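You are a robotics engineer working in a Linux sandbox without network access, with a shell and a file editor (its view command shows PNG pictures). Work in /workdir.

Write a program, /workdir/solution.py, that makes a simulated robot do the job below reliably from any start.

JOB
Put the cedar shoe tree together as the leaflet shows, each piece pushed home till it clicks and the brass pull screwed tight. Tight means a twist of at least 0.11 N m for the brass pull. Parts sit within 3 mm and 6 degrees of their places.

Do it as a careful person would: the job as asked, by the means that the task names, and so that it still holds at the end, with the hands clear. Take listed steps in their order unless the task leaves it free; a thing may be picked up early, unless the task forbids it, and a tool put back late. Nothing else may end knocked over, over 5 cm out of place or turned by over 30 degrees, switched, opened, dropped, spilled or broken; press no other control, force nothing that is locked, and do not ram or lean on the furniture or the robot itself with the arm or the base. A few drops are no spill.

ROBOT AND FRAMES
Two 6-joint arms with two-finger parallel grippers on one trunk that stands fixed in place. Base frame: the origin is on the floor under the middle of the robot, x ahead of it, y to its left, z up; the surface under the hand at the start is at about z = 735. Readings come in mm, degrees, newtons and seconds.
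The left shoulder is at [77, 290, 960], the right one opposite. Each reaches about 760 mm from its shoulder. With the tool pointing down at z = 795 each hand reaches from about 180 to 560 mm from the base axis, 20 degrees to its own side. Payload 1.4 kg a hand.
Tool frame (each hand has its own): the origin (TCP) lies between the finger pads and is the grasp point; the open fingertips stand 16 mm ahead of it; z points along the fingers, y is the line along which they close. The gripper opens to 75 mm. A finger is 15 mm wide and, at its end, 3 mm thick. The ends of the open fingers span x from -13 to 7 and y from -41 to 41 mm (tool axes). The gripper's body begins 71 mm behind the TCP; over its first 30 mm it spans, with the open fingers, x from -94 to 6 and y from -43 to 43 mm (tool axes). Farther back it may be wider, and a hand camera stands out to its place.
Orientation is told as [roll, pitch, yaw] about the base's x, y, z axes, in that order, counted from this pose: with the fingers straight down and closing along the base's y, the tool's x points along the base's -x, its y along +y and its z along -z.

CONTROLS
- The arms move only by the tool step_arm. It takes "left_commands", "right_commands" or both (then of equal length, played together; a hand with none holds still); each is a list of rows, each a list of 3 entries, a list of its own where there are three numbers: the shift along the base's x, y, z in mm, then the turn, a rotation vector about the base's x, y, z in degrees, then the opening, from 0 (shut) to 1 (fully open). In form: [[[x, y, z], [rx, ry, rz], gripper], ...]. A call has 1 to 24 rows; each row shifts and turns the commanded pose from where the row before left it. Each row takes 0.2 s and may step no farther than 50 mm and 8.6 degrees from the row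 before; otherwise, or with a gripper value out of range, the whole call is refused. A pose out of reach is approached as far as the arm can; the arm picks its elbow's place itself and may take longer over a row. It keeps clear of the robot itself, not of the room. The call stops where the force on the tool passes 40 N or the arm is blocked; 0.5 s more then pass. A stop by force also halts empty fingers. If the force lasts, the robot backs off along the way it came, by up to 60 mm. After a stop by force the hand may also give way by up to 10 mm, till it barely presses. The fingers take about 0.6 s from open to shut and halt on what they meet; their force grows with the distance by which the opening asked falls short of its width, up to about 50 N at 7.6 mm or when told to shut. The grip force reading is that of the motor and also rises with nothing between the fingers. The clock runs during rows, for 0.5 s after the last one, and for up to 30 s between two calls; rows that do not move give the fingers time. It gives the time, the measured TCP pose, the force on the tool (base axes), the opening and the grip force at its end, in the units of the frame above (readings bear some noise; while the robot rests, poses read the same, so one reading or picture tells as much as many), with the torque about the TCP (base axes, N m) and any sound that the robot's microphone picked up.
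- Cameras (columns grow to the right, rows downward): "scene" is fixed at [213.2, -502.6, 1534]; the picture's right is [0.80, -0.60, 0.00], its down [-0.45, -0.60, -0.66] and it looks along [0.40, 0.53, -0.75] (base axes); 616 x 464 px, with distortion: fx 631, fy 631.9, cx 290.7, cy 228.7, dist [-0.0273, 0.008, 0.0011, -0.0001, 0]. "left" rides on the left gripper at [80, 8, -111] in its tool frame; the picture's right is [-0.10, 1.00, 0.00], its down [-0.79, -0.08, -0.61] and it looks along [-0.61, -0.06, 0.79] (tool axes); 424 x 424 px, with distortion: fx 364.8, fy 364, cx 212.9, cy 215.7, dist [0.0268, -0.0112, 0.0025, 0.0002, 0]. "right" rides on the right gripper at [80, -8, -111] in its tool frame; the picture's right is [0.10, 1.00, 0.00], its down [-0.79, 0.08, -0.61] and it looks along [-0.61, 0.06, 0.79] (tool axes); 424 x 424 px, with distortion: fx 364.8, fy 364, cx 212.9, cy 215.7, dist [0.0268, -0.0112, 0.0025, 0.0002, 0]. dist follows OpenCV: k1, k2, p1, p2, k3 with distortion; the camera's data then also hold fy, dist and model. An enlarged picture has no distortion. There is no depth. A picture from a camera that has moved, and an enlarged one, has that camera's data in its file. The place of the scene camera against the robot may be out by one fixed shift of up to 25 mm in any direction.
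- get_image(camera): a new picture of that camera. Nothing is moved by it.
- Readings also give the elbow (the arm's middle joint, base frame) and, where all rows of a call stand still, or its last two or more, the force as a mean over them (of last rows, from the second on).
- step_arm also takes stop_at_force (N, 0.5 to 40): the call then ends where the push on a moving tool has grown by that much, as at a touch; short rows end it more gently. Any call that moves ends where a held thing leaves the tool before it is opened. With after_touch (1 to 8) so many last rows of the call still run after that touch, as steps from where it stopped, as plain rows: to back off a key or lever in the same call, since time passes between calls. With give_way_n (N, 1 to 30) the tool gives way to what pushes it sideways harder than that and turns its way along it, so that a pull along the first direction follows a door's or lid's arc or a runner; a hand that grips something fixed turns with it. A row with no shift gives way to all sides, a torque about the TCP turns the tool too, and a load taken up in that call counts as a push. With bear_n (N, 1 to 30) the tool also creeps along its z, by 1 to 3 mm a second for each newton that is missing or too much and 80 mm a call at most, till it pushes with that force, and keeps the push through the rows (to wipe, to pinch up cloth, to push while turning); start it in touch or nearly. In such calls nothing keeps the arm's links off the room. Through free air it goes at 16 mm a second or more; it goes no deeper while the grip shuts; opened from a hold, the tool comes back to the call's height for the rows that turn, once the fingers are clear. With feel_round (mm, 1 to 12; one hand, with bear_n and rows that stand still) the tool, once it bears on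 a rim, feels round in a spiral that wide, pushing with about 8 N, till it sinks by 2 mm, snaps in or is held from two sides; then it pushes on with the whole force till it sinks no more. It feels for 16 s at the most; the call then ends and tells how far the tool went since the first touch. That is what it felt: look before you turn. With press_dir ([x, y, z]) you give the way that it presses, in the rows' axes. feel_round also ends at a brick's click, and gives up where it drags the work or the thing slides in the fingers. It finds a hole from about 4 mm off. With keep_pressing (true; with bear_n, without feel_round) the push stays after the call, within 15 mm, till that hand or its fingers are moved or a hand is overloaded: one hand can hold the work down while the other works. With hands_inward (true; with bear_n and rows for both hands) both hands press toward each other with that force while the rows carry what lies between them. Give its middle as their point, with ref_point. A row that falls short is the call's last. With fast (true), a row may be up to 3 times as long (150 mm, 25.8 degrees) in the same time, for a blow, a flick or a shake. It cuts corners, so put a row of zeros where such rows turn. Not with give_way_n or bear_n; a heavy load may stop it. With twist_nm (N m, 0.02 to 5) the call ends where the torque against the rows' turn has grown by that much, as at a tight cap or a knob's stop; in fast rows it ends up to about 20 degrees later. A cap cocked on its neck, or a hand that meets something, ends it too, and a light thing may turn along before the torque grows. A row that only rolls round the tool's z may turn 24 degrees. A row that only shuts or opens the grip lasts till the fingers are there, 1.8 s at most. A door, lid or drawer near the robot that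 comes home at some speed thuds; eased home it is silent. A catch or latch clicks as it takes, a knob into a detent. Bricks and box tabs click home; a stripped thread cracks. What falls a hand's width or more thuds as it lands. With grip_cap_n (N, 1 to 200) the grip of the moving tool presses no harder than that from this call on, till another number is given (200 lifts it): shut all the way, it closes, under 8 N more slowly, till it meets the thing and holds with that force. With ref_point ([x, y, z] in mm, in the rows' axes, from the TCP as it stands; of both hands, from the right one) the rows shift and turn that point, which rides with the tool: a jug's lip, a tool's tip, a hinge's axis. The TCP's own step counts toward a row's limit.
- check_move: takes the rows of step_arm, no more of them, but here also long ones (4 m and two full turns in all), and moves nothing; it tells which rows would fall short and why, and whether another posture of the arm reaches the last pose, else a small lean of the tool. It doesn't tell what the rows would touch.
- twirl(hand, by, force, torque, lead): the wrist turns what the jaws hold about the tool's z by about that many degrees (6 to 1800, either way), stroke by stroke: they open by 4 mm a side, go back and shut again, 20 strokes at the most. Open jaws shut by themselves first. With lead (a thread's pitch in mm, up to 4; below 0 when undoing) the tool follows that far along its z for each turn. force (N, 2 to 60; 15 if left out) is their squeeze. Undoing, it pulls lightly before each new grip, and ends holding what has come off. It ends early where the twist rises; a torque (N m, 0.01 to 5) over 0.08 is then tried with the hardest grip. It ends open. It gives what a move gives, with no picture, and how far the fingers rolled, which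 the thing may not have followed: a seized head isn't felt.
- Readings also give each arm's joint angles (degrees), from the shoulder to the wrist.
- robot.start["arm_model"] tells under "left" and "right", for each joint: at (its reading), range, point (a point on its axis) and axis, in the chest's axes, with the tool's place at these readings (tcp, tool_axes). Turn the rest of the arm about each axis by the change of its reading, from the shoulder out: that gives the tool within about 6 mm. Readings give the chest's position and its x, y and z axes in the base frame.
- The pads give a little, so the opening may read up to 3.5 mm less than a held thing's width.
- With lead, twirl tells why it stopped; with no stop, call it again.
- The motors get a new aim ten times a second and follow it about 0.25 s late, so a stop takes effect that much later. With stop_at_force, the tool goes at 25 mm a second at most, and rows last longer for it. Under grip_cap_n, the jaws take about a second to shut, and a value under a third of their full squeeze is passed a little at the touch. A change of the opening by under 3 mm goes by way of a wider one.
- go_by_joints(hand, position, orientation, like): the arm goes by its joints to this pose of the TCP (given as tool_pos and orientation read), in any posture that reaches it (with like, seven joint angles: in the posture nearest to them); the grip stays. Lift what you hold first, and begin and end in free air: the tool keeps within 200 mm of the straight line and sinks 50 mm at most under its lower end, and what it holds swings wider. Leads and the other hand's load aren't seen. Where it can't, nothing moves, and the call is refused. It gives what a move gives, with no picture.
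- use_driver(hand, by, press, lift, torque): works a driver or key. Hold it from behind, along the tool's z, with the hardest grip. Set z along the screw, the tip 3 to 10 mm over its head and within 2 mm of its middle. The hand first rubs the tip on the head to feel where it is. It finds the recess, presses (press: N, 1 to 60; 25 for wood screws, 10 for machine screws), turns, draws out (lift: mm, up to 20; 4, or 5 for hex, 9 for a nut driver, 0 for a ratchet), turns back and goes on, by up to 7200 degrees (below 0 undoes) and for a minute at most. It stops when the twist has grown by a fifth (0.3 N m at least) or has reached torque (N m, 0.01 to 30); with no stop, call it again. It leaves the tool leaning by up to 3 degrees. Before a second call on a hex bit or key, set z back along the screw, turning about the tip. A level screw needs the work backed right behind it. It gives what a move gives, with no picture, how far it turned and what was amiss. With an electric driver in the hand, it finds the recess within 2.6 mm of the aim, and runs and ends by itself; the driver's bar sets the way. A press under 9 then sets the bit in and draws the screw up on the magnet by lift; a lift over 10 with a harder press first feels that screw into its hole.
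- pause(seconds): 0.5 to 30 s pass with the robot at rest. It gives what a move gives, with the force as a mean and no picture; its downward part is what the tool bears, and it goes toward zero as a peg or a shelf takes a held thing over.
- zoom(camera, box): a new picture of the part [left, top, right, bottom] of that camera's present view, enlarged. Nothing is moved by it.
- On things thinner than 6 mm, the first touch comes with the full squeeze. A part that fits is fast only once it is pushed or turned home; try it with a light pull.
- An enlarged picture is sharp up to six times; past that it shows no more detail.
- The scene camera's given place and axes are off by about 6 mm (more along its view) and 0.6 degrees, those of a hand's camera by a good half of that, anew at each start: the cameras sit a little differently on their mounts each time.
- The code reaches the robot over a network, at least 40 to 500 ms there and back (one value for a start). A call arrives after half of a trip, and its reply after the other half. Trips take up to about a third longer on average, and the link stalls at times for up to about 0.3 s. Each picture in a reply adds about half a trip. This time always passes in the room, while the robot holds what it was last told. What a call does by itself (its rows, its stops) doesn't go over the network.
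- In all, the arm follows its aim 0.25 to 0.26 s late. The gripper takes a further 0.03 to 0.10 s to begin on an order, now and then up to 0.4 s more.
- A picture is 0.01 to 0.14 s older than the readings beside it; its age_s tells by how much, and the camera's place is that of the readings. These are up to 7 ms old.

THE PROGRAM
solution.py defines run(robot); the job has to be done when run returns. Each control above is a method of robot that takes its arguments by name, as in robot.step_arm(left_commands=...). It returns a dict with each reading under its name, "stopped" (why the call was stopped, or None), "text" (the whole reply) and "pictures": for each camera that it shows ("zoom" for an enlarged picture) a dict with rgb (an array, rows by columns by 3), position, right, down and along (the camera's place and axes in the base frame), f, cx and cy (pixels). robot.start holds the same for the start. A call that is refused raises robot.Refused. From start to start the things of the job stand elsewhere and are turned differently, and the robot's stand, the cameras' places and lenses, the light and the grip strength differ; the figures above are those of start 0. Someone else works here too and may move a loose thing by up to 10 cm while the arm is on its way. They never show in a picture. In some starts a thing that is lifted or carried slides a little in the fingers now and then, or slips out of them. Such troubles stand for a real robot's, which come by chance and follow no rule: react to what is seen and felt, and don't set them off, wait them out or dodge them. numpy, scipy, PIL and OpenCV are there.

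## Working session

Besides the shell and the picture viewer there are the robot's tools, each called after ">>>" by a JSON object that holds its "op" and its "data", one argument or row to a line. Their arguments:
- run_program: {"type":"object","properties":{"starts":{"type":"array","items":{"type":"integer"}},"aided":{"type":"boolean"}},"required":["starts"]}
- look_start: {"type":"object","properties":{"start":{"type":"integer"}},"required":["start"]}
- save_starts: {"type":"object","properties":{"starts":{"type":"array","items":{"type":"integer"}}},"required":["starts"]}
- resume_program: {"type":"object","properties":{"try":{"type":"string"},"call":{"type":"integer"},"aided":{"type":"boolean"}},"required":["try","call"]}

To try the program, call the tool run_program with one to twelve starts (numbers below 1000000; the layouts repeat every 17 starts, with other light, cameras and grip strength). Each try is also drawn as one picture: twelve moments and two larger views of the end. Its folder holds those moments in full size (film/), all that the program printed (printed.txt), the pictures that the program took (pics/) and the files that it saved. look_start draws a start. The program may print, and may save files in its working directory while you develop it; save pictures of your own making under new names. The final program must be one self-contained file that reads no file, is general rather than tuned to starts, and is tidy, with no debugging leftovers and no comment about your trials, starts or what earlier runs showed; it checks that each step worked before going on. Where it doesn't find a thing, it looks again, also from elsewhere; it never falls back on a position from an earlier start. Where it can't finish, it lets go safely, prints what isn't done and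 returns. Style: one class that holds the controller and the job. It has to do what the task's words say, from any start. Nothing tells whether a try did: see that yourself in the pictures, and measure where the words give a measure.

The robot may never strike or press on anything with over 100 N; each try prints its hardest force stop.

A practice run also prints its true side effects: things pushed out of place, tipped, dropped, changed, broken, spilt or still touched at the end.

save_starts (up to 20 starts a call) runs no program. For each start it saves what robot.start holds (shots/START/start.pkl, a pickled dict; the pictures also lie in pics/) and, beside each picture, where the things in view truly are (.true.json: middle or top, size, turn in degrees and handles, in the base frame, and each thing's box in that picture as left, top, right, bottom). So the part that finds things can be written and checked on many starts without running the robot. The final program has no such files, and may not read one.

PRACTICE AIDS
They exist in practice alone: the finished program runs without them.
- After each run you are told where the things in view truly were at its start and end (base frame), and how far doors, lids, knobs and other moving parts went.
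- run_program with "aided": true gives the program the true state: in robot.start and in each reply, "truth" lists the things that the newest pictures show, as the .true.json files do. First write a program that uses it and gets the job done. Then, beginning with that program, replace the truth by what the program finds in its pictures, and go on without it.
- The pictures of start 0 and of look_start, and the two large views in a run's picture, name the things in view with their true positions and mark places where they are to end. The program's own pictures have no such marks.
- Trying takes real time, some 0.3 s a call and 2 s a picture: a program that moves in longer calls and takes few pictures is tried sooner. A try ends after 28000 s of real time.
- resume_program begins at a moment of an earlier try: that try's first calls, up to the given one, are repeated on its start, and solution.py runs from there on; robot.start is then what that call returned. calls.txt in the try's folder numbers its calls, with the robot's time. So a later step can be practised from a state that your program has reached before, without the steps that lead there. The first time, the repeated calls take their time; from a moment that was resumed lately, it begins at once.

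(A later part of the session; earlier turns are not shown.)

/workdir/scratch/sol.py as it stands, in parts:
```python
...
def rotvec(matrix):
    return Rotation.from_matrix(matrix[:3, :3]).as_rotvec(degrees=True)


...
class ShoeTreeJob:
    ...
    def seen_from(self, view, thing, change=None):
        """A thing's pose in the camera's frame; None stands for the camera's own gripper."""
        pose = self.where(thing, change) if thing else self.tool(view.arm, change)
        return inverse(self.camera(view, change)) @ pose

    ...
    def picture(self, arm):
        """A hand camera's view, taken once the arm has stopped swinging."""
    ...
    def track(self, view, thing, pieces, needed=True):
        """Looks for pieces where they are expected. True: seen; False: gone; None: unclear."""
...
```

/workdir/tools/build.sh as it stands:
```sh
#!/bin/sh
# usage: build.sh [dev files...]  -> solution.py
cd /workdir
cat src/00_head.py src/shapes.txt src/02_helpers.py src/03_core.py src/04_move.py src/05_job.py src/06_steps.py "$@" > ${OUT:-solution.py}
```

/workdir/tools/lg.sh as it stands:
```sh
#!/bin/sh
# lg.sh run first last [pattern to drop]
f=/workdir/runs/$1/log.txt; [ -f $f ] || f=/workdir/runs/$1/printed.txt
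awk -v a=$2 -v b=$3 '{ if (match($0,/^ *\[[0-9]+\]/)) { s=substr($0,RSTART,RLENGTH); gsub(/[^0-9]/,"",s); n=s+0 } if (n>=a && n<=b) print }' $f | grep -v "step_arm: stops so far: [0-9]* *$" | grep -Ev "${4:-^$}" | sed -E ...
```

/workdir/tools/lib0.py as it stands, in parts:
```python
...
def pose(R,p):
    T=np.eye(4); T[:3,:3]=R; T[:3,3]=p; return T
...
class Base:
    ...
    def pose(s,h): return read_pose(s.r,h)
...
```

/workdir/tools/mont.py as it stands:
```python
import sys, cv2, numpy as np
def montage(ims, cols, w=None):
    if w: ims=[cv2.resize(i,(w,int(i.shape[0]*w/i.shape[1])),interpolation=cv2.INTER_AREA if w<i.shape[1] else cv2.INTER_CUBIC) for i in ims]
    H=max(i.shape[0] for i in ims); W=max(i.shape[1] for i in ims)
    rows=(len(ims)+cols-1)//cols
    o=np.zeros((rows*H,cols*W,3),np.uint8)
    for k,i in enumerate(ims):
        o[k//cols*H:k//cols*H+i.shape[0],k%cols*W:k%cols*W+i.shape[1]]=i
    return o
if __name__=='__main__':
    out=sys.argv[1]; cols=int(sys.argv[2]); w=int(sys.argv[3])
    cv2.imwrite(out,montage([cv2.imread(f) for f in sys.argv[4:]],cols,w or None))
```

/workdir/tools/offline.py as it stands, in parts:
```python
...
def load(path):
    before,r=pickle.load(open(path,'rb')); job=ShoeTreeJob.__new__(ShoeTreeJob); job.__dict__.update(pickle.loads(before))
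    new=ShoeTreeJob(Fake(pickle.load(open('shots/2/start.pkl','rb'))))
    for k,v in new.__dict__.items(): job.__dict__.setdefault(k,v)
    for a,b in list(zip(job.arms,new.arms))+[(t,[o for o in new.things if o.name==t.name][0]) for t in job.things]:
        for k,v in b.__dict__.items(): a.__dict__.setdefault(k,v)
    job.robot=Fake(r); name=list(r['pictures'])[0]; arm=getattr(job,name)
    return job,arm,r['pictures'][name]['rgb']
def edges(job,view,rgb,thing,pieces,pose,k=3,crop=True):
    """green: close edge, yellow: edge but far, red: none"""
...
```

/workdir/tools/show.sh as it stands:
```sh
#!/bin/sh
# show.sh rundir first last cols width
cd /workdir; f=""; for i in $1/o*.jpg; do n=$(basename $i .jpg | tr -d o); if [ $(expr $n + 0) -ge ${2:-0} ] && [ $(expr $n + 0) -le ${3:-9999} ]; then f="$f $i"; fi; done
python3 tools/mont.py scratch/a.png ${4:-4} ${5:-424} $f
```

```bash
cd /workdir; grep -n "Trouble\|RECOVER\|CHECKPOINT" runs/029_start41/log.txt; sed -n 300,390p runs/029_start41/log.txt | cut -c1-200
```

```text
27:[8] CHECKPOINT side_wing t 18.9
144:[89] CHECKPOINT first_tube t 148.1
312:Trouble with the first tube: the first tube does not go home.
313:[221] RECOVER
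348:Trouble with the first tube: the first tube could not be gripped.
349:[247] RECOVER
366:Trouble with the first tube: the first tube could not be gripped.
367:[259] RECOVER
385:Trouble with the first tube: the first tube could not be gripped.
386:[271] RECOVER
465:[330] CHECKPOINT second_tube t 521.9
523:[375] CHECKPOINT heel_block t 591.8
591:[432] CHECKPOINT brass_pull t 678.0
792:[602] RECOVER
795:[603] CHECKPOINT end t 1043.2
[210] move left to [311.2 -13.3 752.5] miss [-1.2 -0.1  0.2 -0.4  0.2 -0.2]
[211] move left to [311.2 -13.3 752.5] miss [-1.2 -0.2  0.2 -0.4  0.2 -0.2]
[212] move left to [311.2 -13.3 752.5] miss [-0.  -0.6  0.3 -0.1 -0.1 -0.1]
[213] track left first tube held: True q=[0.99] shown=0.61 n=69 [ 0. -0. -0. -0. -0.  0.] 
[214] thrust 4.0 0.0 -> [-21.5   1.6   1.3  -0.   -0.1   0.1] F [-1.3, 0.7, -0.7]
[215] thrust 4.0 0.0 -> [-18.4   0.9   0.9  -0.    0.1   0.2] F [-1.4, 1.5, 0.7]
[216] thrust 4.0 0.0 -> [-18.1   0.8   0.7  -0.5   0.7   0.5] F [-0.1, 2.8, 2.4]
[217] thrust 4.0 1.5 -> [-17.5   0.6   1.1  -0.2   0.8   0.3] F [1.0, 2.3, 3.0]
[218] thrust 4.0 3.0 -> [-17.    0.8   1.1  -0.2   0.7   0.4] F [0.7, 4.6, 2.0]
[219] thrust 4.0 4.5 -> [-16.5   0.8   1.3  -0.    0.4   0.3] F [1.2, 4.3, 2.2]
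[220] thrust 0.0 0.0 -> [-19.5   2.3   0.9  -0.    0.6   0.4] F [0.9, -0.6, 1.4]
[221] move left to [311.3  -9.3 752.6] miss [ 2.5  0.7  0.2 -0.  -0.3  0.4]
Trouble with the first tube: the first tube does not go home.
[221] RECOVER
[222] gap right 36.7 -> 36.7 force 0.0
[223] move right to [ 300.5 -222.   818. ] miss [-0.2 -0.5  1.8  0.1 -0.3 -0.1]
[224] move right to [ 298.6 -263.6  832.4] miss [-0.6  0.2 -0.7 -0.  -0.1  0. ]
[225] move right to [ 283.6 -390.   940.9] miss [-2.   1.4 -0.   0.5 -0.1 -0. ]
[226] track left first tube held: True q=[0.99] shown=0.61 n=69 [ 0. -0. -0. -0. -0. -0.] 
[226] PUT first tube [380.2  10.6 753. ] -96
[227] move left to [381.4  19.1 793.2] miss [ 1.5 -0.3  1.3  0.2 -0.6  0.4]
[228] track left first tube held: True q=[0.86] shown=0.65 n=73 [-0.  -0.1 -0.  -0.   0.1 -0.1] 
[228] track left toe block: True q=[1.0] shown=0.53 n=77 [ 2.7 -1.5 -0.6 -0.2 -0.  -0.9] vs truth [-18.1   6.9   0. ] 
[228] track left brass pull: True q=[1.0] shown=1.00 n=42 [-1.4 -0.3 -0.3  0.   0.  -0.1] 
[229] move left to [381.4  19.1 769.7] miss [-1.4  1.8 -0.5  0.5  0.2 -0.4]
[230] track left first tube held: True q=[0.87] shown=0.65 n=73 [ 0. -0.  0. -0.  0. -0.] 
[230] track left toe block: True q=[1.0] shown=0.38 n=59 [ 0.2 -0.4  0.7 -0.  -0.1  0.1] vs truth [-17.    6.2   0. ] 
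[230] track left second tube: True q=[0.98] shown=1.00 n=122 [ 2.1  2.3  0.6  0.1  0.2 -0.1] 
[231] move left to [381.4  19.2 757.7] miss [ 0.8 -1.2  5.5 -0.2 -0.2  0.2]
[232] gap left 23.8 -> 23.8 force 0.1
[233] move left to [385.   43.8 814.2] miss [ 2.7 -0.4 -0.1 -0.1 -0.1  0.2]
[234] move left to [390.8  81.3 834.1] miss [ 0.7  1.1  0.3  0.1 -0.2  0.2]
[235] track left toe block: True q=[1.0] shown=0.67 n=72 [-1.  -1.1 -1.3 -0.3  0.1 -0.3] vs truth [-18.2   7.8   0. ] 
[235] track left first tube: True q=[0.94] shown=1.00 n=116 [ 2.5  3.7 -0.2  0.1  0.  -1.7] 
[236] move left to [283.6 390.  940.9] miss [-0.6 -1.6 -0.3 -0.4  0.1 -0. ]
[236] PICK left first tube
[237] move left to [392.6  76.6 840.8] miss [ 0.3 -0.8  1.7 -0.1 -0.1 -0.3]
[238] track left toe block: True q=[1.0] shown=0.76 n=81 [ 2.3 -0.7 -0.7 -0.  -0.4 -0.4] vs truth [-18.8   8.2   0. ] 
[238] track left first tube: True q=[0.95] shown=1.00 n=125 [ 0.5 -0.2 -0.2 -0.   0.  -0. ] 
[239] move left to [387.2  34.5 797.6] miss [-0.6  1.5 -0.3 -0.1  0.2 -0.1]
[240] track left toe block: True q=[0.88] shown=0.68 n=93 [-0.   1.5  1.9  0.2 -0.   0.1] vs truth [-18.7   8.2   0. ] 
[240] track left first tube: True q=[0.97] shown=1.00 n=138 [-0.8  0.3  0.3  0.  -0.   0. ] 
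[241] move left to [387.2  32.6 792.9] miss [ 1.3 -0.4 -1.5 -0.2 -0.2 -0. ]
[242] move left to [385.7  20.7 760. ] miss [ 3.7 -1.5  7.5 -0.6 -0.6  0.2]
[244] gap left 0 -> 16.7 force 43.0
[245] gap left 30 -> 29.7 force 0.0
[246] move left to [392.   39.1 823.3] miss [ 2.3  1.8 -1.9  0.3 -0.3  0.3]
[247] move left to [397.9  76.4 845.5] miss [-0.2 -0.5 -0.1 -0.3 -0.2 -0.1]
Trouble with the first tube: the first tube could not be gripped.
[247] RECOVER
[248] move left to [283.6 390.  940.9] miss [ 0.  -2.5  2.9 -0.3 -0.   0.1]
[248] PICK left first tube
[249] move left to [392.8  76.2 840.8] miss [ 0.3  0.3 -1.2  0.2  0.1  0.1]
[250] track left toe block: True q=[1.0] shown=0.73 n=77 [ 0.9 -1.9 -2.  -0.4 -0.1 -0.1] vs truth [-18.7   8.    0. ] 
[250] track left first tube: True q=[0.95] shown=1.00 n=122 [ 3.2  3.  -0.1  0.   0.  -1.2] 
[251] move left to [390.6  31.  797.6] miss [ 0.6  1.4  1.1 -0.3  0.1  0. ]
[252] track left toe block: True q=[0.88] shown=0.69 n=94 [ 0.   1.8  2.3  0.2 -0.1  0.2] vs truth [-18.6   8.    0. ] 
[252] track left first tube: True q=[0.96] shown=1.00 n=138 [-1.   0.2  0.4  0.  -0.   0.1] 
[252] track left second tube: False q=[0.25] shown=0.97 n=134  
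[252] detect left second tube: True (array([421.8,  -5. , 753. ]), -97) 
[253] move left to [386.6  32.9 792.9] miss [-0.3  1.8 -2.1  0.2  0.4 -0.2]
[254] move left to [385.  21. 760.] miss [ 3.5 -2.8  6.9 -0.5 -0.7 -0.1]
[256] gap left 0 -> 16.7 force 42.4
[257] gap left 30 -> 29.7 force 0.1
[258] move left to [391.2  38.2 821.3] miss [ 0.7 -0.  -0.6 -0.1 -0.2 -0.2]
[259] move left to [396.2  73.6 844.6] miss [ 0.6 -1.  -0.6 -0.2 -0.3  0.1]
Trouble with the first tube: the first tube could not be gripped.
[259] RECOVER
[260] move left to [283.6 390.  940.9] miss [ 0.9  1.1 -0.1 -0.1  0.   0.2]
[260] PICK left first tube
[261] move left to [392.2  76.5 840.8] miss [ 0.  -1.2  3.1 -0.1  0.2 -0.3]
[262] track left toe block: True q=[1.0] shown=0.76 n=80 [ 0.3 -1.6 -1.9 -0.7 -0.1  0.4] vs truth [-19.6   8.9   0. ] 
[262] track left first tube: True q=[0.97] shown=1.00 n=123 [ 4.9  4.8 -0.4 -0.   0.  -1.4] 
[262] track left second tube: False q=[0.22] shown=1.00 n=123  
[262] detect left second tube: True (array([422.1,  -5.2, 753. ]), -97) 
[263] move left to [387.5  34.8 797.6] miss [-0.8 -0.4  1.7 -0.3  0.3  0.2]
[264] track left toe block: True q=[0.91] shown=0.67 n=92 [-0.2  0.2  1.4  0.  -0.1  0.3] vs truth [-19.8   9.9   0. ] 
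[264] track left first tube: True q=[0.97] shown=1.00 n=140 [-0.   0.6 -0.1  0.  -0.1  0. ] 
[264] track left second tube: True q=[0.81] shown=0.91 n=127 [0.  0.5 0.2 0.1 0.  0.1] 
[265] move left to [387.5  32.9 792.9] miss [-1.5  0.5 -2.   0.3 -0.1  0.1]
[266] move left to [386.  21. 760.] miss [-0.1  1.9  6.5 -0.2 -0.1  0.2]
[268] gap left 0 -> 16.9 force 36.7
[269] gap left 30 -> 29.8 force 0.1
[270] move left to [392.5  40.3 823.6] miss [-0.2  1.  -1.7  0.1  0.   0.2]
[271] move left to [396.2  77.  845.6] miss [-0.6  1.6 -0.   0.2 -0.1  0.1]
Trouble with the first tube: the first tube could not be gripped.
[271] RECOVER
[272] move left to [283.6 390.  940.9] miss [ 1.7  1.4  0.5 -0.3 -0.2 -0.2]
[272] PICK left first tube
[273] move left to [393.1  76.5 840.8] miss [-2.4 -0.4  0.8  0.2  0.1  0.2]
[274] track left toe block: True q=[0.98] shown=0.71 n=75 [-0.8 -1.7 -0.6 -1.  -0.   0.9] vs truth [-20.1   9.9   0. ] 
```

```bash
cd /workdir; W=170 tools/lg.sh 029_start41 89 130; tools/show.sh runs/029_start41 90 125 4 424
```

```text
[89] track right toe block: True q=[0.8, 0.8] shown=0.53 n=133 [0.1 -1.3 0.2 -0.1 -0. 0.4] vs truth [-20.7 13.7 0.] 
[89] track right side wing: True q=[0.79, 0.79] shown=0.63 n=134 [0.4 0.7 0. 0.1 0. -0.3] vs truth [-22.4 13.5 0.] 
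[89] track right second tube: True q=[0.82] shown=0.75 n=65 [-0.8 0. 0.4 0.1 0.1 0.1] 
[89] wing misfit [0.1 -0.4 0. 0. 0. -0.7]
[89] CHECKPOINT first_tube t 148.1
[89] PICK left first tube
[90] move right to [283.6 -390. 940.9] miss [-0.5 2.5 0.4 0.2 -0.3 -0.]
[91] move left to [380.4 78.5 840.8] miss [0.9 0.4 0.7 -0. -0.2 -0.]
[92] track left toe block: False q=[0.02] shown=0.80 n=85 
[92] detect left toe block: False 
[92] track left first tube: False q=[0.49, 0.52] shown=1.00 n=119 
[92] detect left first tube: True (array([375.5, 7.9, 753.]), -96) 
[93] move left to [378.2 34.9 797.6] miss [-0.9 -0.8 0.7 -0.4 0.1 -0.]
[94] track left first tube: True q=[0.44, 0.83] shown=1.00 n=142 [-5.3 5.4 3.4 0.2 -0. 0.2] 
[94] track left second tube: False q=[0.13] shown=0.85 n=122 
[94] detect left second tube: False 
[95] move left to [382.8 35.9 792.9] miss [0.1 -1.3 0.6 -0. 0.2 0.1]
[96] move left to [381.6 24. 760.] miss [1.9 -1.7 6.1 -0.5 -0.4 0.2]
[98] gap left 0 -> 7.8 force 41.1
[99] track left first tube held: None q=[0.59, 0.6] shown=0.65 n=80 
[99] detect left first tube: False 
[99] track left second tube: False q=[0.26] shown=0.97 n=125 
[99] detect left second tube: True (array([417.2, 1.8, 753.]), -96) 
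[100] track left first tube held: None q=[0.47, 0.63] shown=0.64 n=80 
[100] detect left first tube: True (array([376.5, 8.6, 752.1]), -97) 
[100] track left second tube: True q=[0.97] shown=1.00 n=131 [-0.1 -0.2 0.2 0. -0.1 -0.1] 
[101] move left to [305.5 -57. 827.] miss [-1.1 -0.5 -2.7 -0.1 0. -0.2]
[102] track left first tube held: True q=[0.9] shown=0.49 n=53 [-1.3 -0.1 0.7 0. 0.2 -0.2] 
[102] track left toe block: True q=[0.9] shown=0.91 n=193 [-9.1 -1.9 -0.9 -1.8 1.1 0.5] vs truth [-18.6 9.7 0.] 
[103] track left first tube held: True q=[0.95] shown=0.53 n=58 [-0.5 -0.1 0.5 0. -0. -0.1] 
[103] track left toe block: True q=[1.0] shown=0.91 n=193 [-0.6 -0. 0.5 -0.5 0. 0.] vs truth [-18.3 9.5 0.] 
[104] move left to [313. 25.1 825.4] miss [-0.9 2.6 -1. 0.3 0.1 0.1]
[105] track left first tube held: True q=[0.88] shown=0.61 n=66 [-0.1 -0.1 0.2 0. -0.1 -0.] 
[105] track left toe block: True q=[0.99] shown=0.61 n=81 [-1.3 -2. -1.9 -0.4 0.2 0.1] vs truth [-18.2 9.3 0.] 
[105] track left second tube: True q=[0.95] shown=0.39 n=73 [1.3 0.2 0.2 0.1 0. -0.2] 
[105] track left brass pull: True q=[1.0] shown=1.00 n=40 [1. 0.9 -1.1 0.2 0.1 0.2] 
[106] move right to [298.1 -261.6 838.1] miss [-0.1 -2.7 -0.3 -0.3 0.1 -0.2]
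[107] track right toe block: True q=[0.85, 0.84] shown=1.00 n=173 [2.6 0.7 0.9 -0.2 -0.1 -0.2] vs truth [-18.7 8.9 0.] 
[107] track right first tube held: None q=[0.0] shown=0.67 n=16 
[108] move right to [300.1 -215.1 818.] miss [1. -0.4 -1. -0.1 -0.1 0.1]
[109] track right toe block: True q=[0.86] shown=0.94 n=194 [1. -0.5 0.3 -0.2 -0.1 -0.] vs truth [-18.6 8.5 0.] 
[109] track right first tube held: None q=[0.33] shown=0.62 n=15 
[110] move right to [300.4 -212.5 814.1] miss [-0.3 -0.9 -2.1 -0.1 0.3 -0.1]
[111] move right to [301.6 -184.8 778.6] miss [1.7 1.5 1.2 0.1 -0.1 0.3]
[112] move right to [301.6 -184.8 778.6] miss [0.9 0.4 0.2 -0.2 -0.1 -0.]
[114] move left to [311.3 7. 757.7] miss [-0.2 -1.5 0.4 0.1 0.3 -0.]
[115] move left to [311.3 7. 757.7] miss [0.6 0.8 -0.6 0.1 0.2 0.]
[116] track left first tube held: True q=[0.95] shown=0.61 n=67 [-0. 0. 0. 0. 0. 0.1] 
[116] track left toe block: None q=[0.0] shown=0.00 n=0 
[116] track left toe block: True q=[0.69, 0.69] shown=0.55 n=27 [1.6 1.4 3.1 0.3 -0.3 -0.] vs truth [-18.4 7. 0.] 
[117] move left to [310.7 -15.5 757.2] miss [0.1 -0.5 1.3 -0.2 -0.2 0.1]
[118] move left to [310.7 -15.5 757.2] miss [0.5 0.6 0.7 -0.2 -0.2 0.2]
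[119] move left to [310.7 -15.5 757.2] miss [0. -0.7 -0.3 0.2 0.1 -0.2]
[120] track left first tube held: True q=[0.99] shown=0.58 n=63 [-0.1 0. 0. 0. 0. 0.] 
[121] thrust 4.0 0.0 -> [-22.6 0.5 -0.9 0.1 -0.1 -0.] F [0.0, 1.5, 0.5]
[122] thrust 4.0 0.0 -> [-22.8 -0.4 -0.6 0.2 0.5 0.3] F [-0.2, 1.8, -0.1]
[123] thrust 4.0 1.5 -> [-21.9 -0.5 -1. -0. 0.5 0.3] F [-0.1, 3.5, 0.1]
[124] thrust 4.0 3.0 -> [-21.5 -0.4 -0.8 -0.3 0.6 0.4] F [-4.1, 6.0, 1.3]
[125] thrust 4.0 4.5 -> [-20.5 -0.6 -0.4 -0.2 0.5 0.3] F [0.0, 5.6, -0.1]
[126] thrust 0.0 0.0 -> [-25.3 -0.5 -1. 0.1 0.7 0.1] F [-1.4, 1.7, -0.9]
[127] move left to [310.9 -11.5 757.1] miss [0.2 2.3 -1.6 0.4 -0.2 0.2]
[128] move left to [311.7 6.5 757.6] miss [0.4 1.6 -0.6 0.2 -0.2 0.3]
[129] move left to [311.7 6.5 757.6] miss [-1.6 -0.6 -0.4 0.1 0. -0.5]
[130] track left first tube held: True q=[0.99] shown=0.61 n=66 [-0.1 0. 0. 0. 0.1 0.] 
[130] track left toe block: None q=[0.0] shown=0.00 n=0 
[130] track left toe block: True q=[0.61, 0.61] shown=0.49 n=24 [0. -1.4 -0.5 -0.1 0.1 -0.1] vs truth [-20.1 6.8 0.] 
```

View /workdir/scratch/a.png

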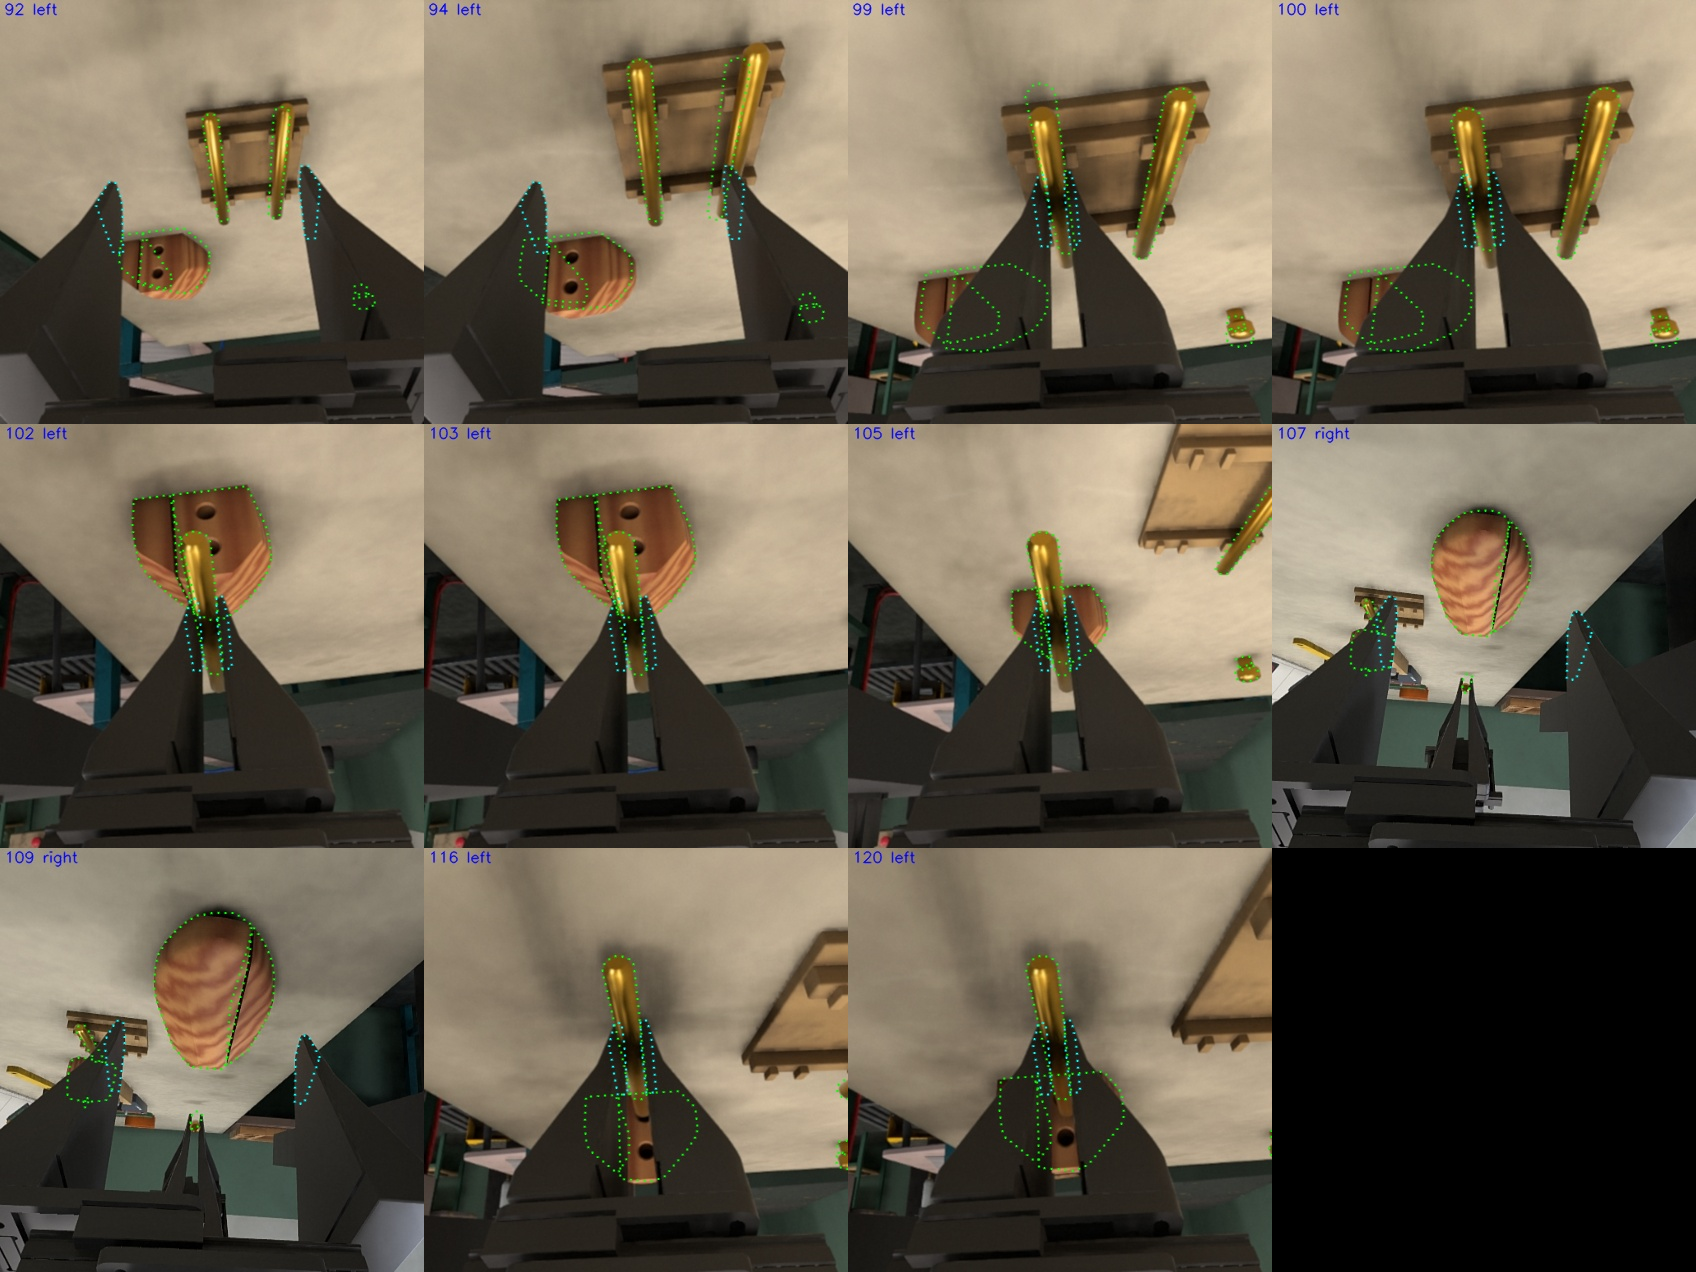

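```bash
cd /workdir; W=170 tools/lg.sh 029_start41 0 12; tools/show.sh runs/029_start41 0 12 4 424; cat > scratch/t50.py <<'E'
import sys,glob,os; sys.path.insert(0,'tools')
from offline import *
for n in sys.argv[2:]:
    job,arm,rgb=load(f'runs/{sys.argv[1]}/v{int(n):03d}.pkl'); sd=np.sqrt(np.diag(job.cov))
    np.set_printoptions(precision=2)
    a=job.left
    print(n,'q',a.q.round(0),'off',a.offsets,'sd',sd[0:6],'mount',a.mount, sd[6:12])
E
python3 scratch/t50.py 029_start41 $(ls runs/029_start41/v*.pkl | sed -E 's/.*v0*([0-9]+).pkl/\1/' | awk '$1<10 || ($1>90 && $1<122) || ($1>225 && $1<300)|| ($1>570)')
```

```text
[1] move left to [283.6 390. 940.9] miss [-1.2 -0.1 -0.9 -0.1 0.5 0.2]
[2] move right to [342.2 -221.3 984.9] miss [-1.5 0.9 -1.7 -0.2 0.2 0.1]
[3] track right fingers: True q=[0.77, 0.77] shown=0.69 n=112 [-8. 0.1 6.1 0.1 -0. -0.1] 
[3] detect right toe block: True (array([581.4, -61.1, 735.]), -86) vs truth [-0.8 30.9 0.] 
[3] detect right side wing: True (array([478.6, -121.5, 735.]), -49) vs truth [-12.8 23. 0.] 
[3] detect right first tube: True (array([373.2, 12.6, 753.]), -93) 
[3] detect right second tube: True (array([411.9, 8.7, 753.]), -92) 
[4] move left to [318.3 158. 986.8] miss [-0.9 -1.4 1.2 -0.3 -0.1 -0.]
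[5] track left fingers: True q=[0.87] shown=0.67 n=111 [-1.4 -1.6 -0.4 0. -0. 0.1] 
[5] track left toe block: True q=[0.99] shown=0.91 n=78 [26.5 18.4 1.4 0.9 0. -2.5] vs truth [-9.2 10.5 0.] 
[5] track left side wing: None q=[0.0] shown=0.00 n=0 
[5] detect left side wing: False 
[5] detect left heel block: True (array([461.3, 130.8, 735.]), -128) vs truth [-6.4 6.8 0.] 
[5] track left first tube: True q=[0.98] shown=1.00 n=92 [0.2 -0.7 -0.2 0.1 0. 0.1] 
[5] track left second tube: True q=[0.95] shown=1.00 n=87 [0.6 -0.2 -0.5 0. -0. 0.] 
[6] move left to [283.6 390. 940.9] miss [-0.7 1.3 -0.6 0.2 0.1 -0.1]
[7] move right to [342.5 -367.3 982.] miss [0.9 -1.2 -1.5 -0. -0.1 0.2]
[8] track right toe block: True q=[0.89] shown=0.41 n=59 [11.5 2.8 -1.6 0.5 -0.3 -0.5] vs truth [-14.6 7.2 0.] 
[8] track right side wing: True q=[1.0] shown=0.64 n=89 [-2.1 -3.6 -0.3 0.2 -0.4 0.3] vs truth [-13.4 18. 0.] 
[8] track right heel block: None q=[0.0] shown=0.00 n=0 
[8] detect right heel block: False 
[8] track right first tube: None q=[0.0] shown=0.00 n=0 
[8] detect right first tube: False 
[8] track right second tube: None q=[0.0] shown=0.00 n=0 
[8] detect right second tube: False 
[8] detect right brass pull: True (array([520.3, -274.7, 735.]), 0) 
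[8] CHECKPOINT side_wing t 18.9
[8] wing misfit [53.4 -92.8 0. 0. 0. 36.9]
[8] PICK right toe block
[9] move right to [573.7 -172.4 833.6] miss [1.9 -1. -1.2 -0.2 0. -0.2]
[10] track right toe block: False q=[0.0, 0.0] shown=1.00 n=234 
[10] detect right toe block: True (array([597.6, 0.9, 735.]), -90) vs truth [-22.4 26.9 0.] 
[10] track right side wing: True q=[0.89] shown=0.59 n=116 [-9.8 -2.8 0.7 -0.3 0.3 0.4] vs truth [-17.8 17.4 0.] 
[11] move right to [580.7 -107.9 828.9] miss [0.7 1.2 6.2 0.3 -0.2 0.4]
3 q [-20.  -1. 114.  63.  88. -19.] off [0. 0. 0. 0. 0. 0.] sd [1.55 2.02 2.02 2.51 2.51 2.53] mount [0. 0. 0. 0. 0. 0.] [4.  3.  5.  0.3 0.3 0.3]
5 q [ 29.   1. 101.  64.  90.   0.] off [0. 0. 0. 0. 0. 0.] sd [1.59 2.02 2.03 2.52 2.51 2.54] mount [0. 0. 0. 0. 0. 0.] [4.  3.  5.  0.3 0.3 0.3]
8 q [-19.   0. 114.  61.  88. -20.] off [-0.27 -1.88  0.6   1.9   0.18 -0.09] sd [1.02 1.15 1.18 0.71 0.52 1.46] mount [ 1.36  1.56  0.41  0.    0.04 -0.06] [0.55 0.74 0.58 0.27 0.27 0.17]
92 q [ 32.  33.  98.  39.  72. -62.] off [ 0.14 -5.54  4.12  2.21  0.14  0.13] sd [0.7  0.73 0.83 0.7  0.52 0.82] mount [ 1.61  1.52  0.59 -0.12  0.06 -0.05] [0.55 0.74 0.58 0.27 0.27 0.17]
94 q [ 39.  40.  95.  32.  73. -55.] off [-1.17 -4.04  4.07  2.08 -0.16 -1.52] sd [0.38 0.63 0.77 0.7  0.48 0.58] mount [ 1.75  1.66  0.61 -0.19  0.01 -0.04] [0.54 0.73 0.58 0.26 0.26 0.17]
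99 q [ 40.  45.  94.  26.  74. -54.] off [-0.9  -3.4   3.86  1.86 -0.23 -1.5 ] sd [0.38 0.54 0.76 0.72 0.47 0.59] mount [ 1.85  1.59  0.69 -0.23  0.04 -0.04] [0.53 0.72 0.57 0.26 0.26 0.16]
100 q [ 40.  45.  94.  26.  74. -54.] off [-0.18 -3.03  4.57  1.24 -0.47 -0.57] sd [0.22 0.46 0.71 0.68 0.43 0.53] mount [ 1.98  1.17  0.65 -0.27  0.2  -0.  ] [0.52 0.71 0.57 0.26 0.25 0.16]
102 q [ 53.  34.  99.  22.  74. -34.] off [-0.16 -2.96  4.47  1.28 -0.42 -0.52] sd [0.3  0.45 0.69 0.69 0.42 0.57] mount [ 1.97  1.21  0.67 -0.26  0.19 -0.01] [0.52 0.7  0.56 0.25 0.25 0.16]
103 q [ 53.  33.  99.  22.  74. -34.] off [ 0.46 -2.7   4.35 -0.46 -0.21 -1.5 ] sd [0.21 0.37 0.6  0.54 0.34 0.48] mount [ 1.96  0.66  0.6  -0.23  0.38  0.07] [0.5  0.69 0.55 0.25 0.25 0.16]
105 q [ 42.  23. 114.  23.  69. -43.] off [ 0.64 -2.72  4.56 -0.89  0.02 -1.7 ] sd [0.28 0.4  0.61 0.51 0.36 0.51] mount [ 1.88  0.5   0.55 -0.19  0.44  0.09] [0.5  0.69 0.55 0.24 0.24 0.16]
107 q [ 42.  23. 114.  23.  69. -43.] off [ 0.49 -3.04  4.82 -1.31 -0.11 -1.79] sd [0.23 0.37 0.53 0.43 0.31 0.42] mount [ 1.83  0.35  0.48 -0.16  0.49  0.1 ] [0.49 0.68 0.55 0.24 0.24 0.16]
109 q [ 42.  23. 114.  23.  69. -43.] off [ 0.58 -2.96  4.7  -1.26 -0.12 -1.7 ] sd [0.22 0.37 0.53 0.43 0.3  0.41] mount [ 1.85  0.34  0.5  -0.16  0.49  0.1 ] [0.49 0.68 0.55 0.24 0.24 0.16]
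116 q [ 44.  36. 114.  10.  70. -41.] off [ 0.61 -2.92  4.63 -1.25 -0.12 -1.65] sd [0.27 0.42 0.54 0.48 0.33 0.43] mount [ 1.85  0.34  0.51 -0.17  0.49  0.1 ] [0.49 0.68 0.55 0.24 0.24 0.16]
120 q [ 47.  38. 110.  10.  71. -38.] off [ 0.6  -2.45  4.5  -1.08 -0.12 -1.72] sd [0.29 0.36 0.56 0.48 0.35 0.46] mount [ 1.9   0.28  0.53 -0.18  0.52  0.11] [0.49 0.68 0.54 0.24 0.24 0.16]
226 q [ 46.  38. 110.  11.  72. -39.] off [ 0.83 -2.24  4.37 -1.34  0.1  -1.82] sd [0.64 0.56 0.87 0.8  0.57 0.8 ] mount [ 1.91  0.25  0.54 -0.19  0.53  0.11] [0.49 0.68 0.54 0.24 0.24 0.16]
228 q [ 37.  39.  96.  29.  69. -53.] off [ 0.83 -2.24  4.37 -1.34  0.1  -1.82] sd [0.67 0.58 0.9  0.83 0.6  0.83] mount [ 1.91  0.25  0.54 -0.19  0.53  0.11] [0.49 0.68 0.54 0.24 0.24 0.16]
230 q [ 37.  42.  98.  26.  68. -54.] off [ 0.66 -2.27  4.19 -1.28  0.22 -1.85] sd [0.4  0.51 0.81 0.64 0.5  0.73] mount [ 1.9   0.26  0.53 -0.19  0.52  0.11] [0.49 0.68 0.54 0.24 0.24 0.16]
235 q [ 28.  30. 100.  38.  66. -62.] off [ 0.55 -2.44  4.83 -1.75  0.05 -1.72] sd [0.29 0.47 0.66 0.59 0.4  0.46] mount [ 1.88  0.19  0.51 -0.17  0.55  0.12] [0.49 0.67 0.54 0.24 0.24 0.16]
238 q [ 31.  33.  92.  46.  72. -62.] off [ 0.5  -2.87  5.06 -1.83  0.11 -1.7 ] sd [0.76 0.78 0.84 0.82 0.71 0.83] mount [ 1.91  0.1   0.52 -0.18  0.58  0.13] [0.48 0.67 0.54 0.24 0.24 0.16]
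240 q [ 37.  41.  91.  37.  72. -57.] off [ 0.37 -3.23  5.07 -1.37  0.51 -1.58] sd [0.29 0.5  0.68 0.6  0.36 0.47] mount [ 1.92  0.1   0.53 -0.19  0.58  0.13] [0.48 0.67 0.54 0.24 0.24 0.16]
250 q [ 31.  33.  93.  45.  72. -62.] off [ 0.55 -2.81  4.95 -1.43  0.44 -1.51] sd [0.79 0.81 0.89 0.87 0.72 0.86] mount [ 1.95  0.07  0.54 -0.2   0.59  0.13] [0.48 0.67 0.54 0.23 0.24 0.16]
252 q [ 37.  42.  89.  38.  72. -58.] off [ 0.45 -3.25  4.92 -1.22  0.72 -1.52] sd [0.37 0.51 0.73 0.63 0.38 0.59] mount [ 1.96  0.06  0.55 -0.2   0.6   0.14] [0.48 0.67 0.54 0.23 0.24 0.16]
262 q [ 32.  33.  91.  46.  71. -64.] off [ 0.41 -3.36  6.06 -1.81  0.26 -0.5 ] sd [0.79 0.8  0.88 0.87 0.72 0.85] mount [ 1.87 -0.03  0.5  -0.15  0.62  0.14] [0.48 0.67 0.54 0.23 0.24 0.16]
264 q [ 37.  42.  89.  39.  72. -59.] off [ 0.07 -4.1   7.3  -2.41 -0.13  0.27] sd [0.26 0.48 0.67 0.57 0.35 0.46] mount [ 1.82 -0.07  0.47 -0.12  0.64  0.14] [0.48 0.67 0.54 0.23 0.24 0.16]
274 q [ 32.  34.  91.  46.  72. -64.] off [ 0.2  -3.83  7.1  -2.26 -0.02  0.31] sd [0.78 0.8  0.86 0.86 0.72 0.85] mount [ 1.88 -0.13  0.51 -0.15  0.66  0.15] [0.47 0.66 0.53 0.23 0.24 0.16]
276 q [ 37.  43.  87.  39.  72. -57.] off [ 0.32 -4.31  7.1  -2.44  0.44 -0.54] sd [0.37 0.52 0.71 0.69 0.44 0.59] mount [ 1.89 -0.14  0.51 -0.15  0.66  0.16] [0.47 0.66 0.53 0.23 0.24 0.16]
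282 q [ 39.  48.  88.  32.  74. -56.] off [-0.22 -3.79  7.06 -1.93 -0.36 -0.52] sd [0.25 0.39 0.6  0.57 0.35 0.45] mount [ 1.91 -0.15  0.54 -0.17  0.67  0.16] [0.47 0.66 0.53 0.23 0.24 0.16]
284 q [ 54.  39.  87.  38.  78. -36.] off [-0.11 -3.42  6.85 -2.29 -0.15 -0.68] sd [0.28 0.36 0.58 0.55 0.37 0.47] mount [ 1.92 -0.08  0.61 -0.17  0.64  0.19] [0.47 0.62 0.53 0.23 0.22 0.16]
285 q [ 54.  39.  88.  38.  78. -36.] off [ 0.66 -3.56  6.4  -2.26 -0.11 -0.79] sd [0.18 0.32 0.53 0.46 0.3  0.41] mount [ 1.95 -0.06  0.59 -0.18  0.64  0.2 ] [0.46 0.61 0.52 0.22 0.22 0.16]
287 q [ 45.  28. 105.  34.  76. -45.] off [ 0.73 -3.53  6.37 -2.22  0.03 -0.83] sd [0.26 0.36 0.55 0.46 0.32 0.44] mount [ 1.98 -0.1   0.6  -0.2   0.66  0.2 ] [0.45 0.61 0.52 0.22 0.22 0.16]
289 q [ 45.  28. 105.  34.  76. -45.] off [ 0.6  -3.71  6.24 -2.18  0.04 -0.68] sd [0.2  0.33 0.5  0.43 0.28 0.4 ] mount [ 1.96 -0.14  0.62 -0.19  0.67  0.21] [0.45 0.61 0.51 0.22 0.22 0.16]
291 q [ 45.  28. 105.  34.  76. -45.] off [ 0.62 -3.69  6.21 -2.17  0.04 -0.64] sd [0.2  0.33 0.49 0.43 0.28 0.39] mount [ 1.96 -0.15  0.62 -0.19  0.68  0.21] [0.45 0.61 0.51 0.22 0.22 0.16]
297 q [ 47.  39. 107.  20.  76. -42.] off [ 0.64 -3.68  6.18 -2.16  0.04 -0.58] sd [0.24 0.38 0.51 0.48 0.29 0.41] mount [ 1.95 -0.15  0.62 -0.18  0.68  0.21] [0.45 0.61 0.51 0.22 0.22 0.16]
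574 q [41. 37. 96. 49. 90. 94.] off [ 2.08 -2.47  4.56 -3.17  0.27 -1.27] sd [0.45 0.44 0.63 0.47 0.39 1.55] mount [ 2.24  0.3   1.48 -0.35  0.5  -0.06] [0.32 0.43 0.4  0.15 0.16 0.14]
581 q [41. 37. 96. 49. 90. 95.] off [ 2.14 -2.5   4.57 -3.18  0.22 -1.58] sd [0.45 0.45 0.63 0.47 0.38 1.57] mount [ 2.24  0.3   1.48 -0.35  0.5  -0.06] [0.32 0.43 0.4  0.15 0.16 0.14]
588 q [41. 37. 94. 50. 90. 94.] off [ 2.18 -2.48  4.6  -3.24  0.25 -1.62] sd [0.42 0.46 0.66 0.48 0.37 1.52] mount [ 2.24  0.3   1.48 -0.35  0.5  -0.06] [0.32 0.43 0.4  0.15 0.16 0.14]
600 q [44. 30. 82. 68. 90. 81.] off [ 2.24 -2.49  4.62 -3.24  0.25 -1.93] sd [0.34 0.44 0.64 0.48 0.32 1.42] mount [ 2.24  0.3   1.48 -0.35  0.5  -0.06] [0.32 0.43 0.4  0.15 0.16 0.14]
```

View /workdir/scratch/a.png

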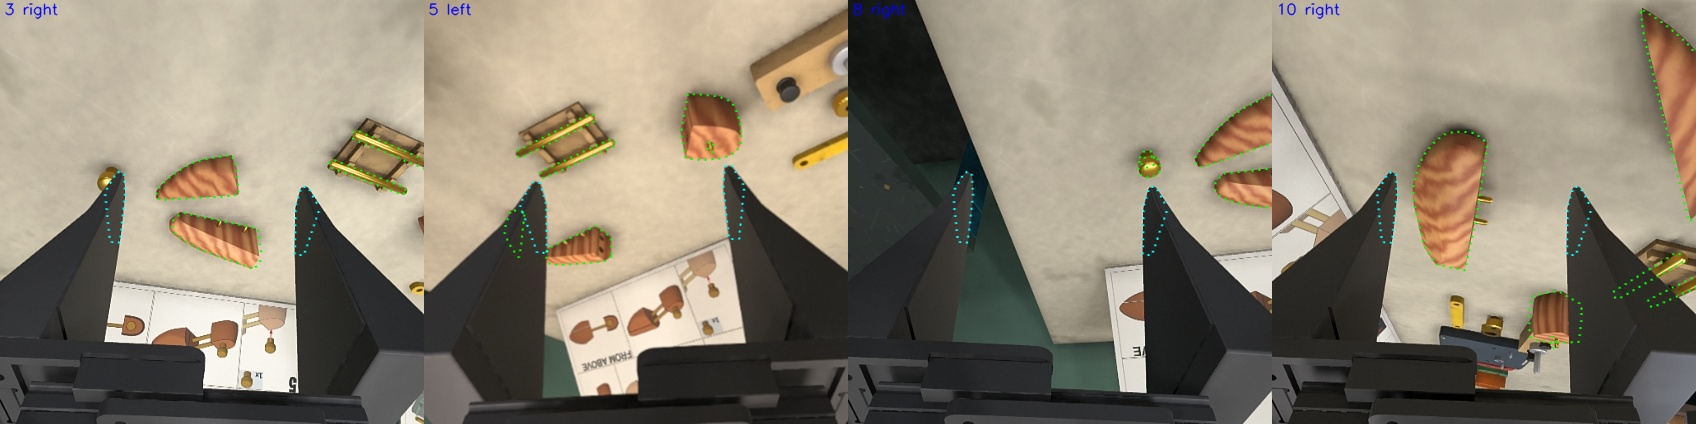

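```bash
cd /workdir; cat > scratch/t51.py <<'E'
import sys; sys.path.insert(0,'tools')
from offline import *
ims=[]
for f in sys.argv[1:]:
    job,arm,rgb=load(f); view=job.picture(arm); t=[t for t in job.things if t.holder][0]
    print(f,job.track(view,t,t.pieces), t.pose[:3,3], rotvec(t.pose))
    ims.append(edges(job,view,rgb,t,t.pieces,job.seen_from(view,t),k=4))
cv2.imwrite('scratch/a.png',np.hstack(ims))
E
python3 scratch/t51.py runs/029_start41/v102.pkl runs/029_start41/v105.pkl runs/029_start41/v284.pkl; grep -c "slipped out" runs/02[0-9]_start*/log.txt | grep -v ":0"; grep -h "slipped out" runs/0[12][0-9]_start*/log.txt; ls -d runs/0[12][0-9]_start* | wc -l
```

```text
runs/029_start41/v102.pkl True [-4.3 -0.5 11.7] [   1.8 -151.9   -0.6]
runs/029_start41/v105.pkl True [-4.1 -0.7 10.9] [   1.7 -152.    -0.5]
runs/029_start41/v284.pkl True [-9.4 -0.1 10.4] [  -0.4 -160.6    0.1]
runs/027_start25/log.txt:3
runs/029_start35/log.txt:1
runs/029_start38/log.txt:1
Trouble with the brass pull: the brass pull has slipped out of the fingers.
    raise Trouble(f"the {thing.name} has slipped out of the fingers")
RuntimeError: the brass pull has slipped out of the fingers
Trouble with the heel block: the heel block has slipped out of the fingers.
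Trouble with the first tube: the first tube has slipped out of the fingers.
65
```

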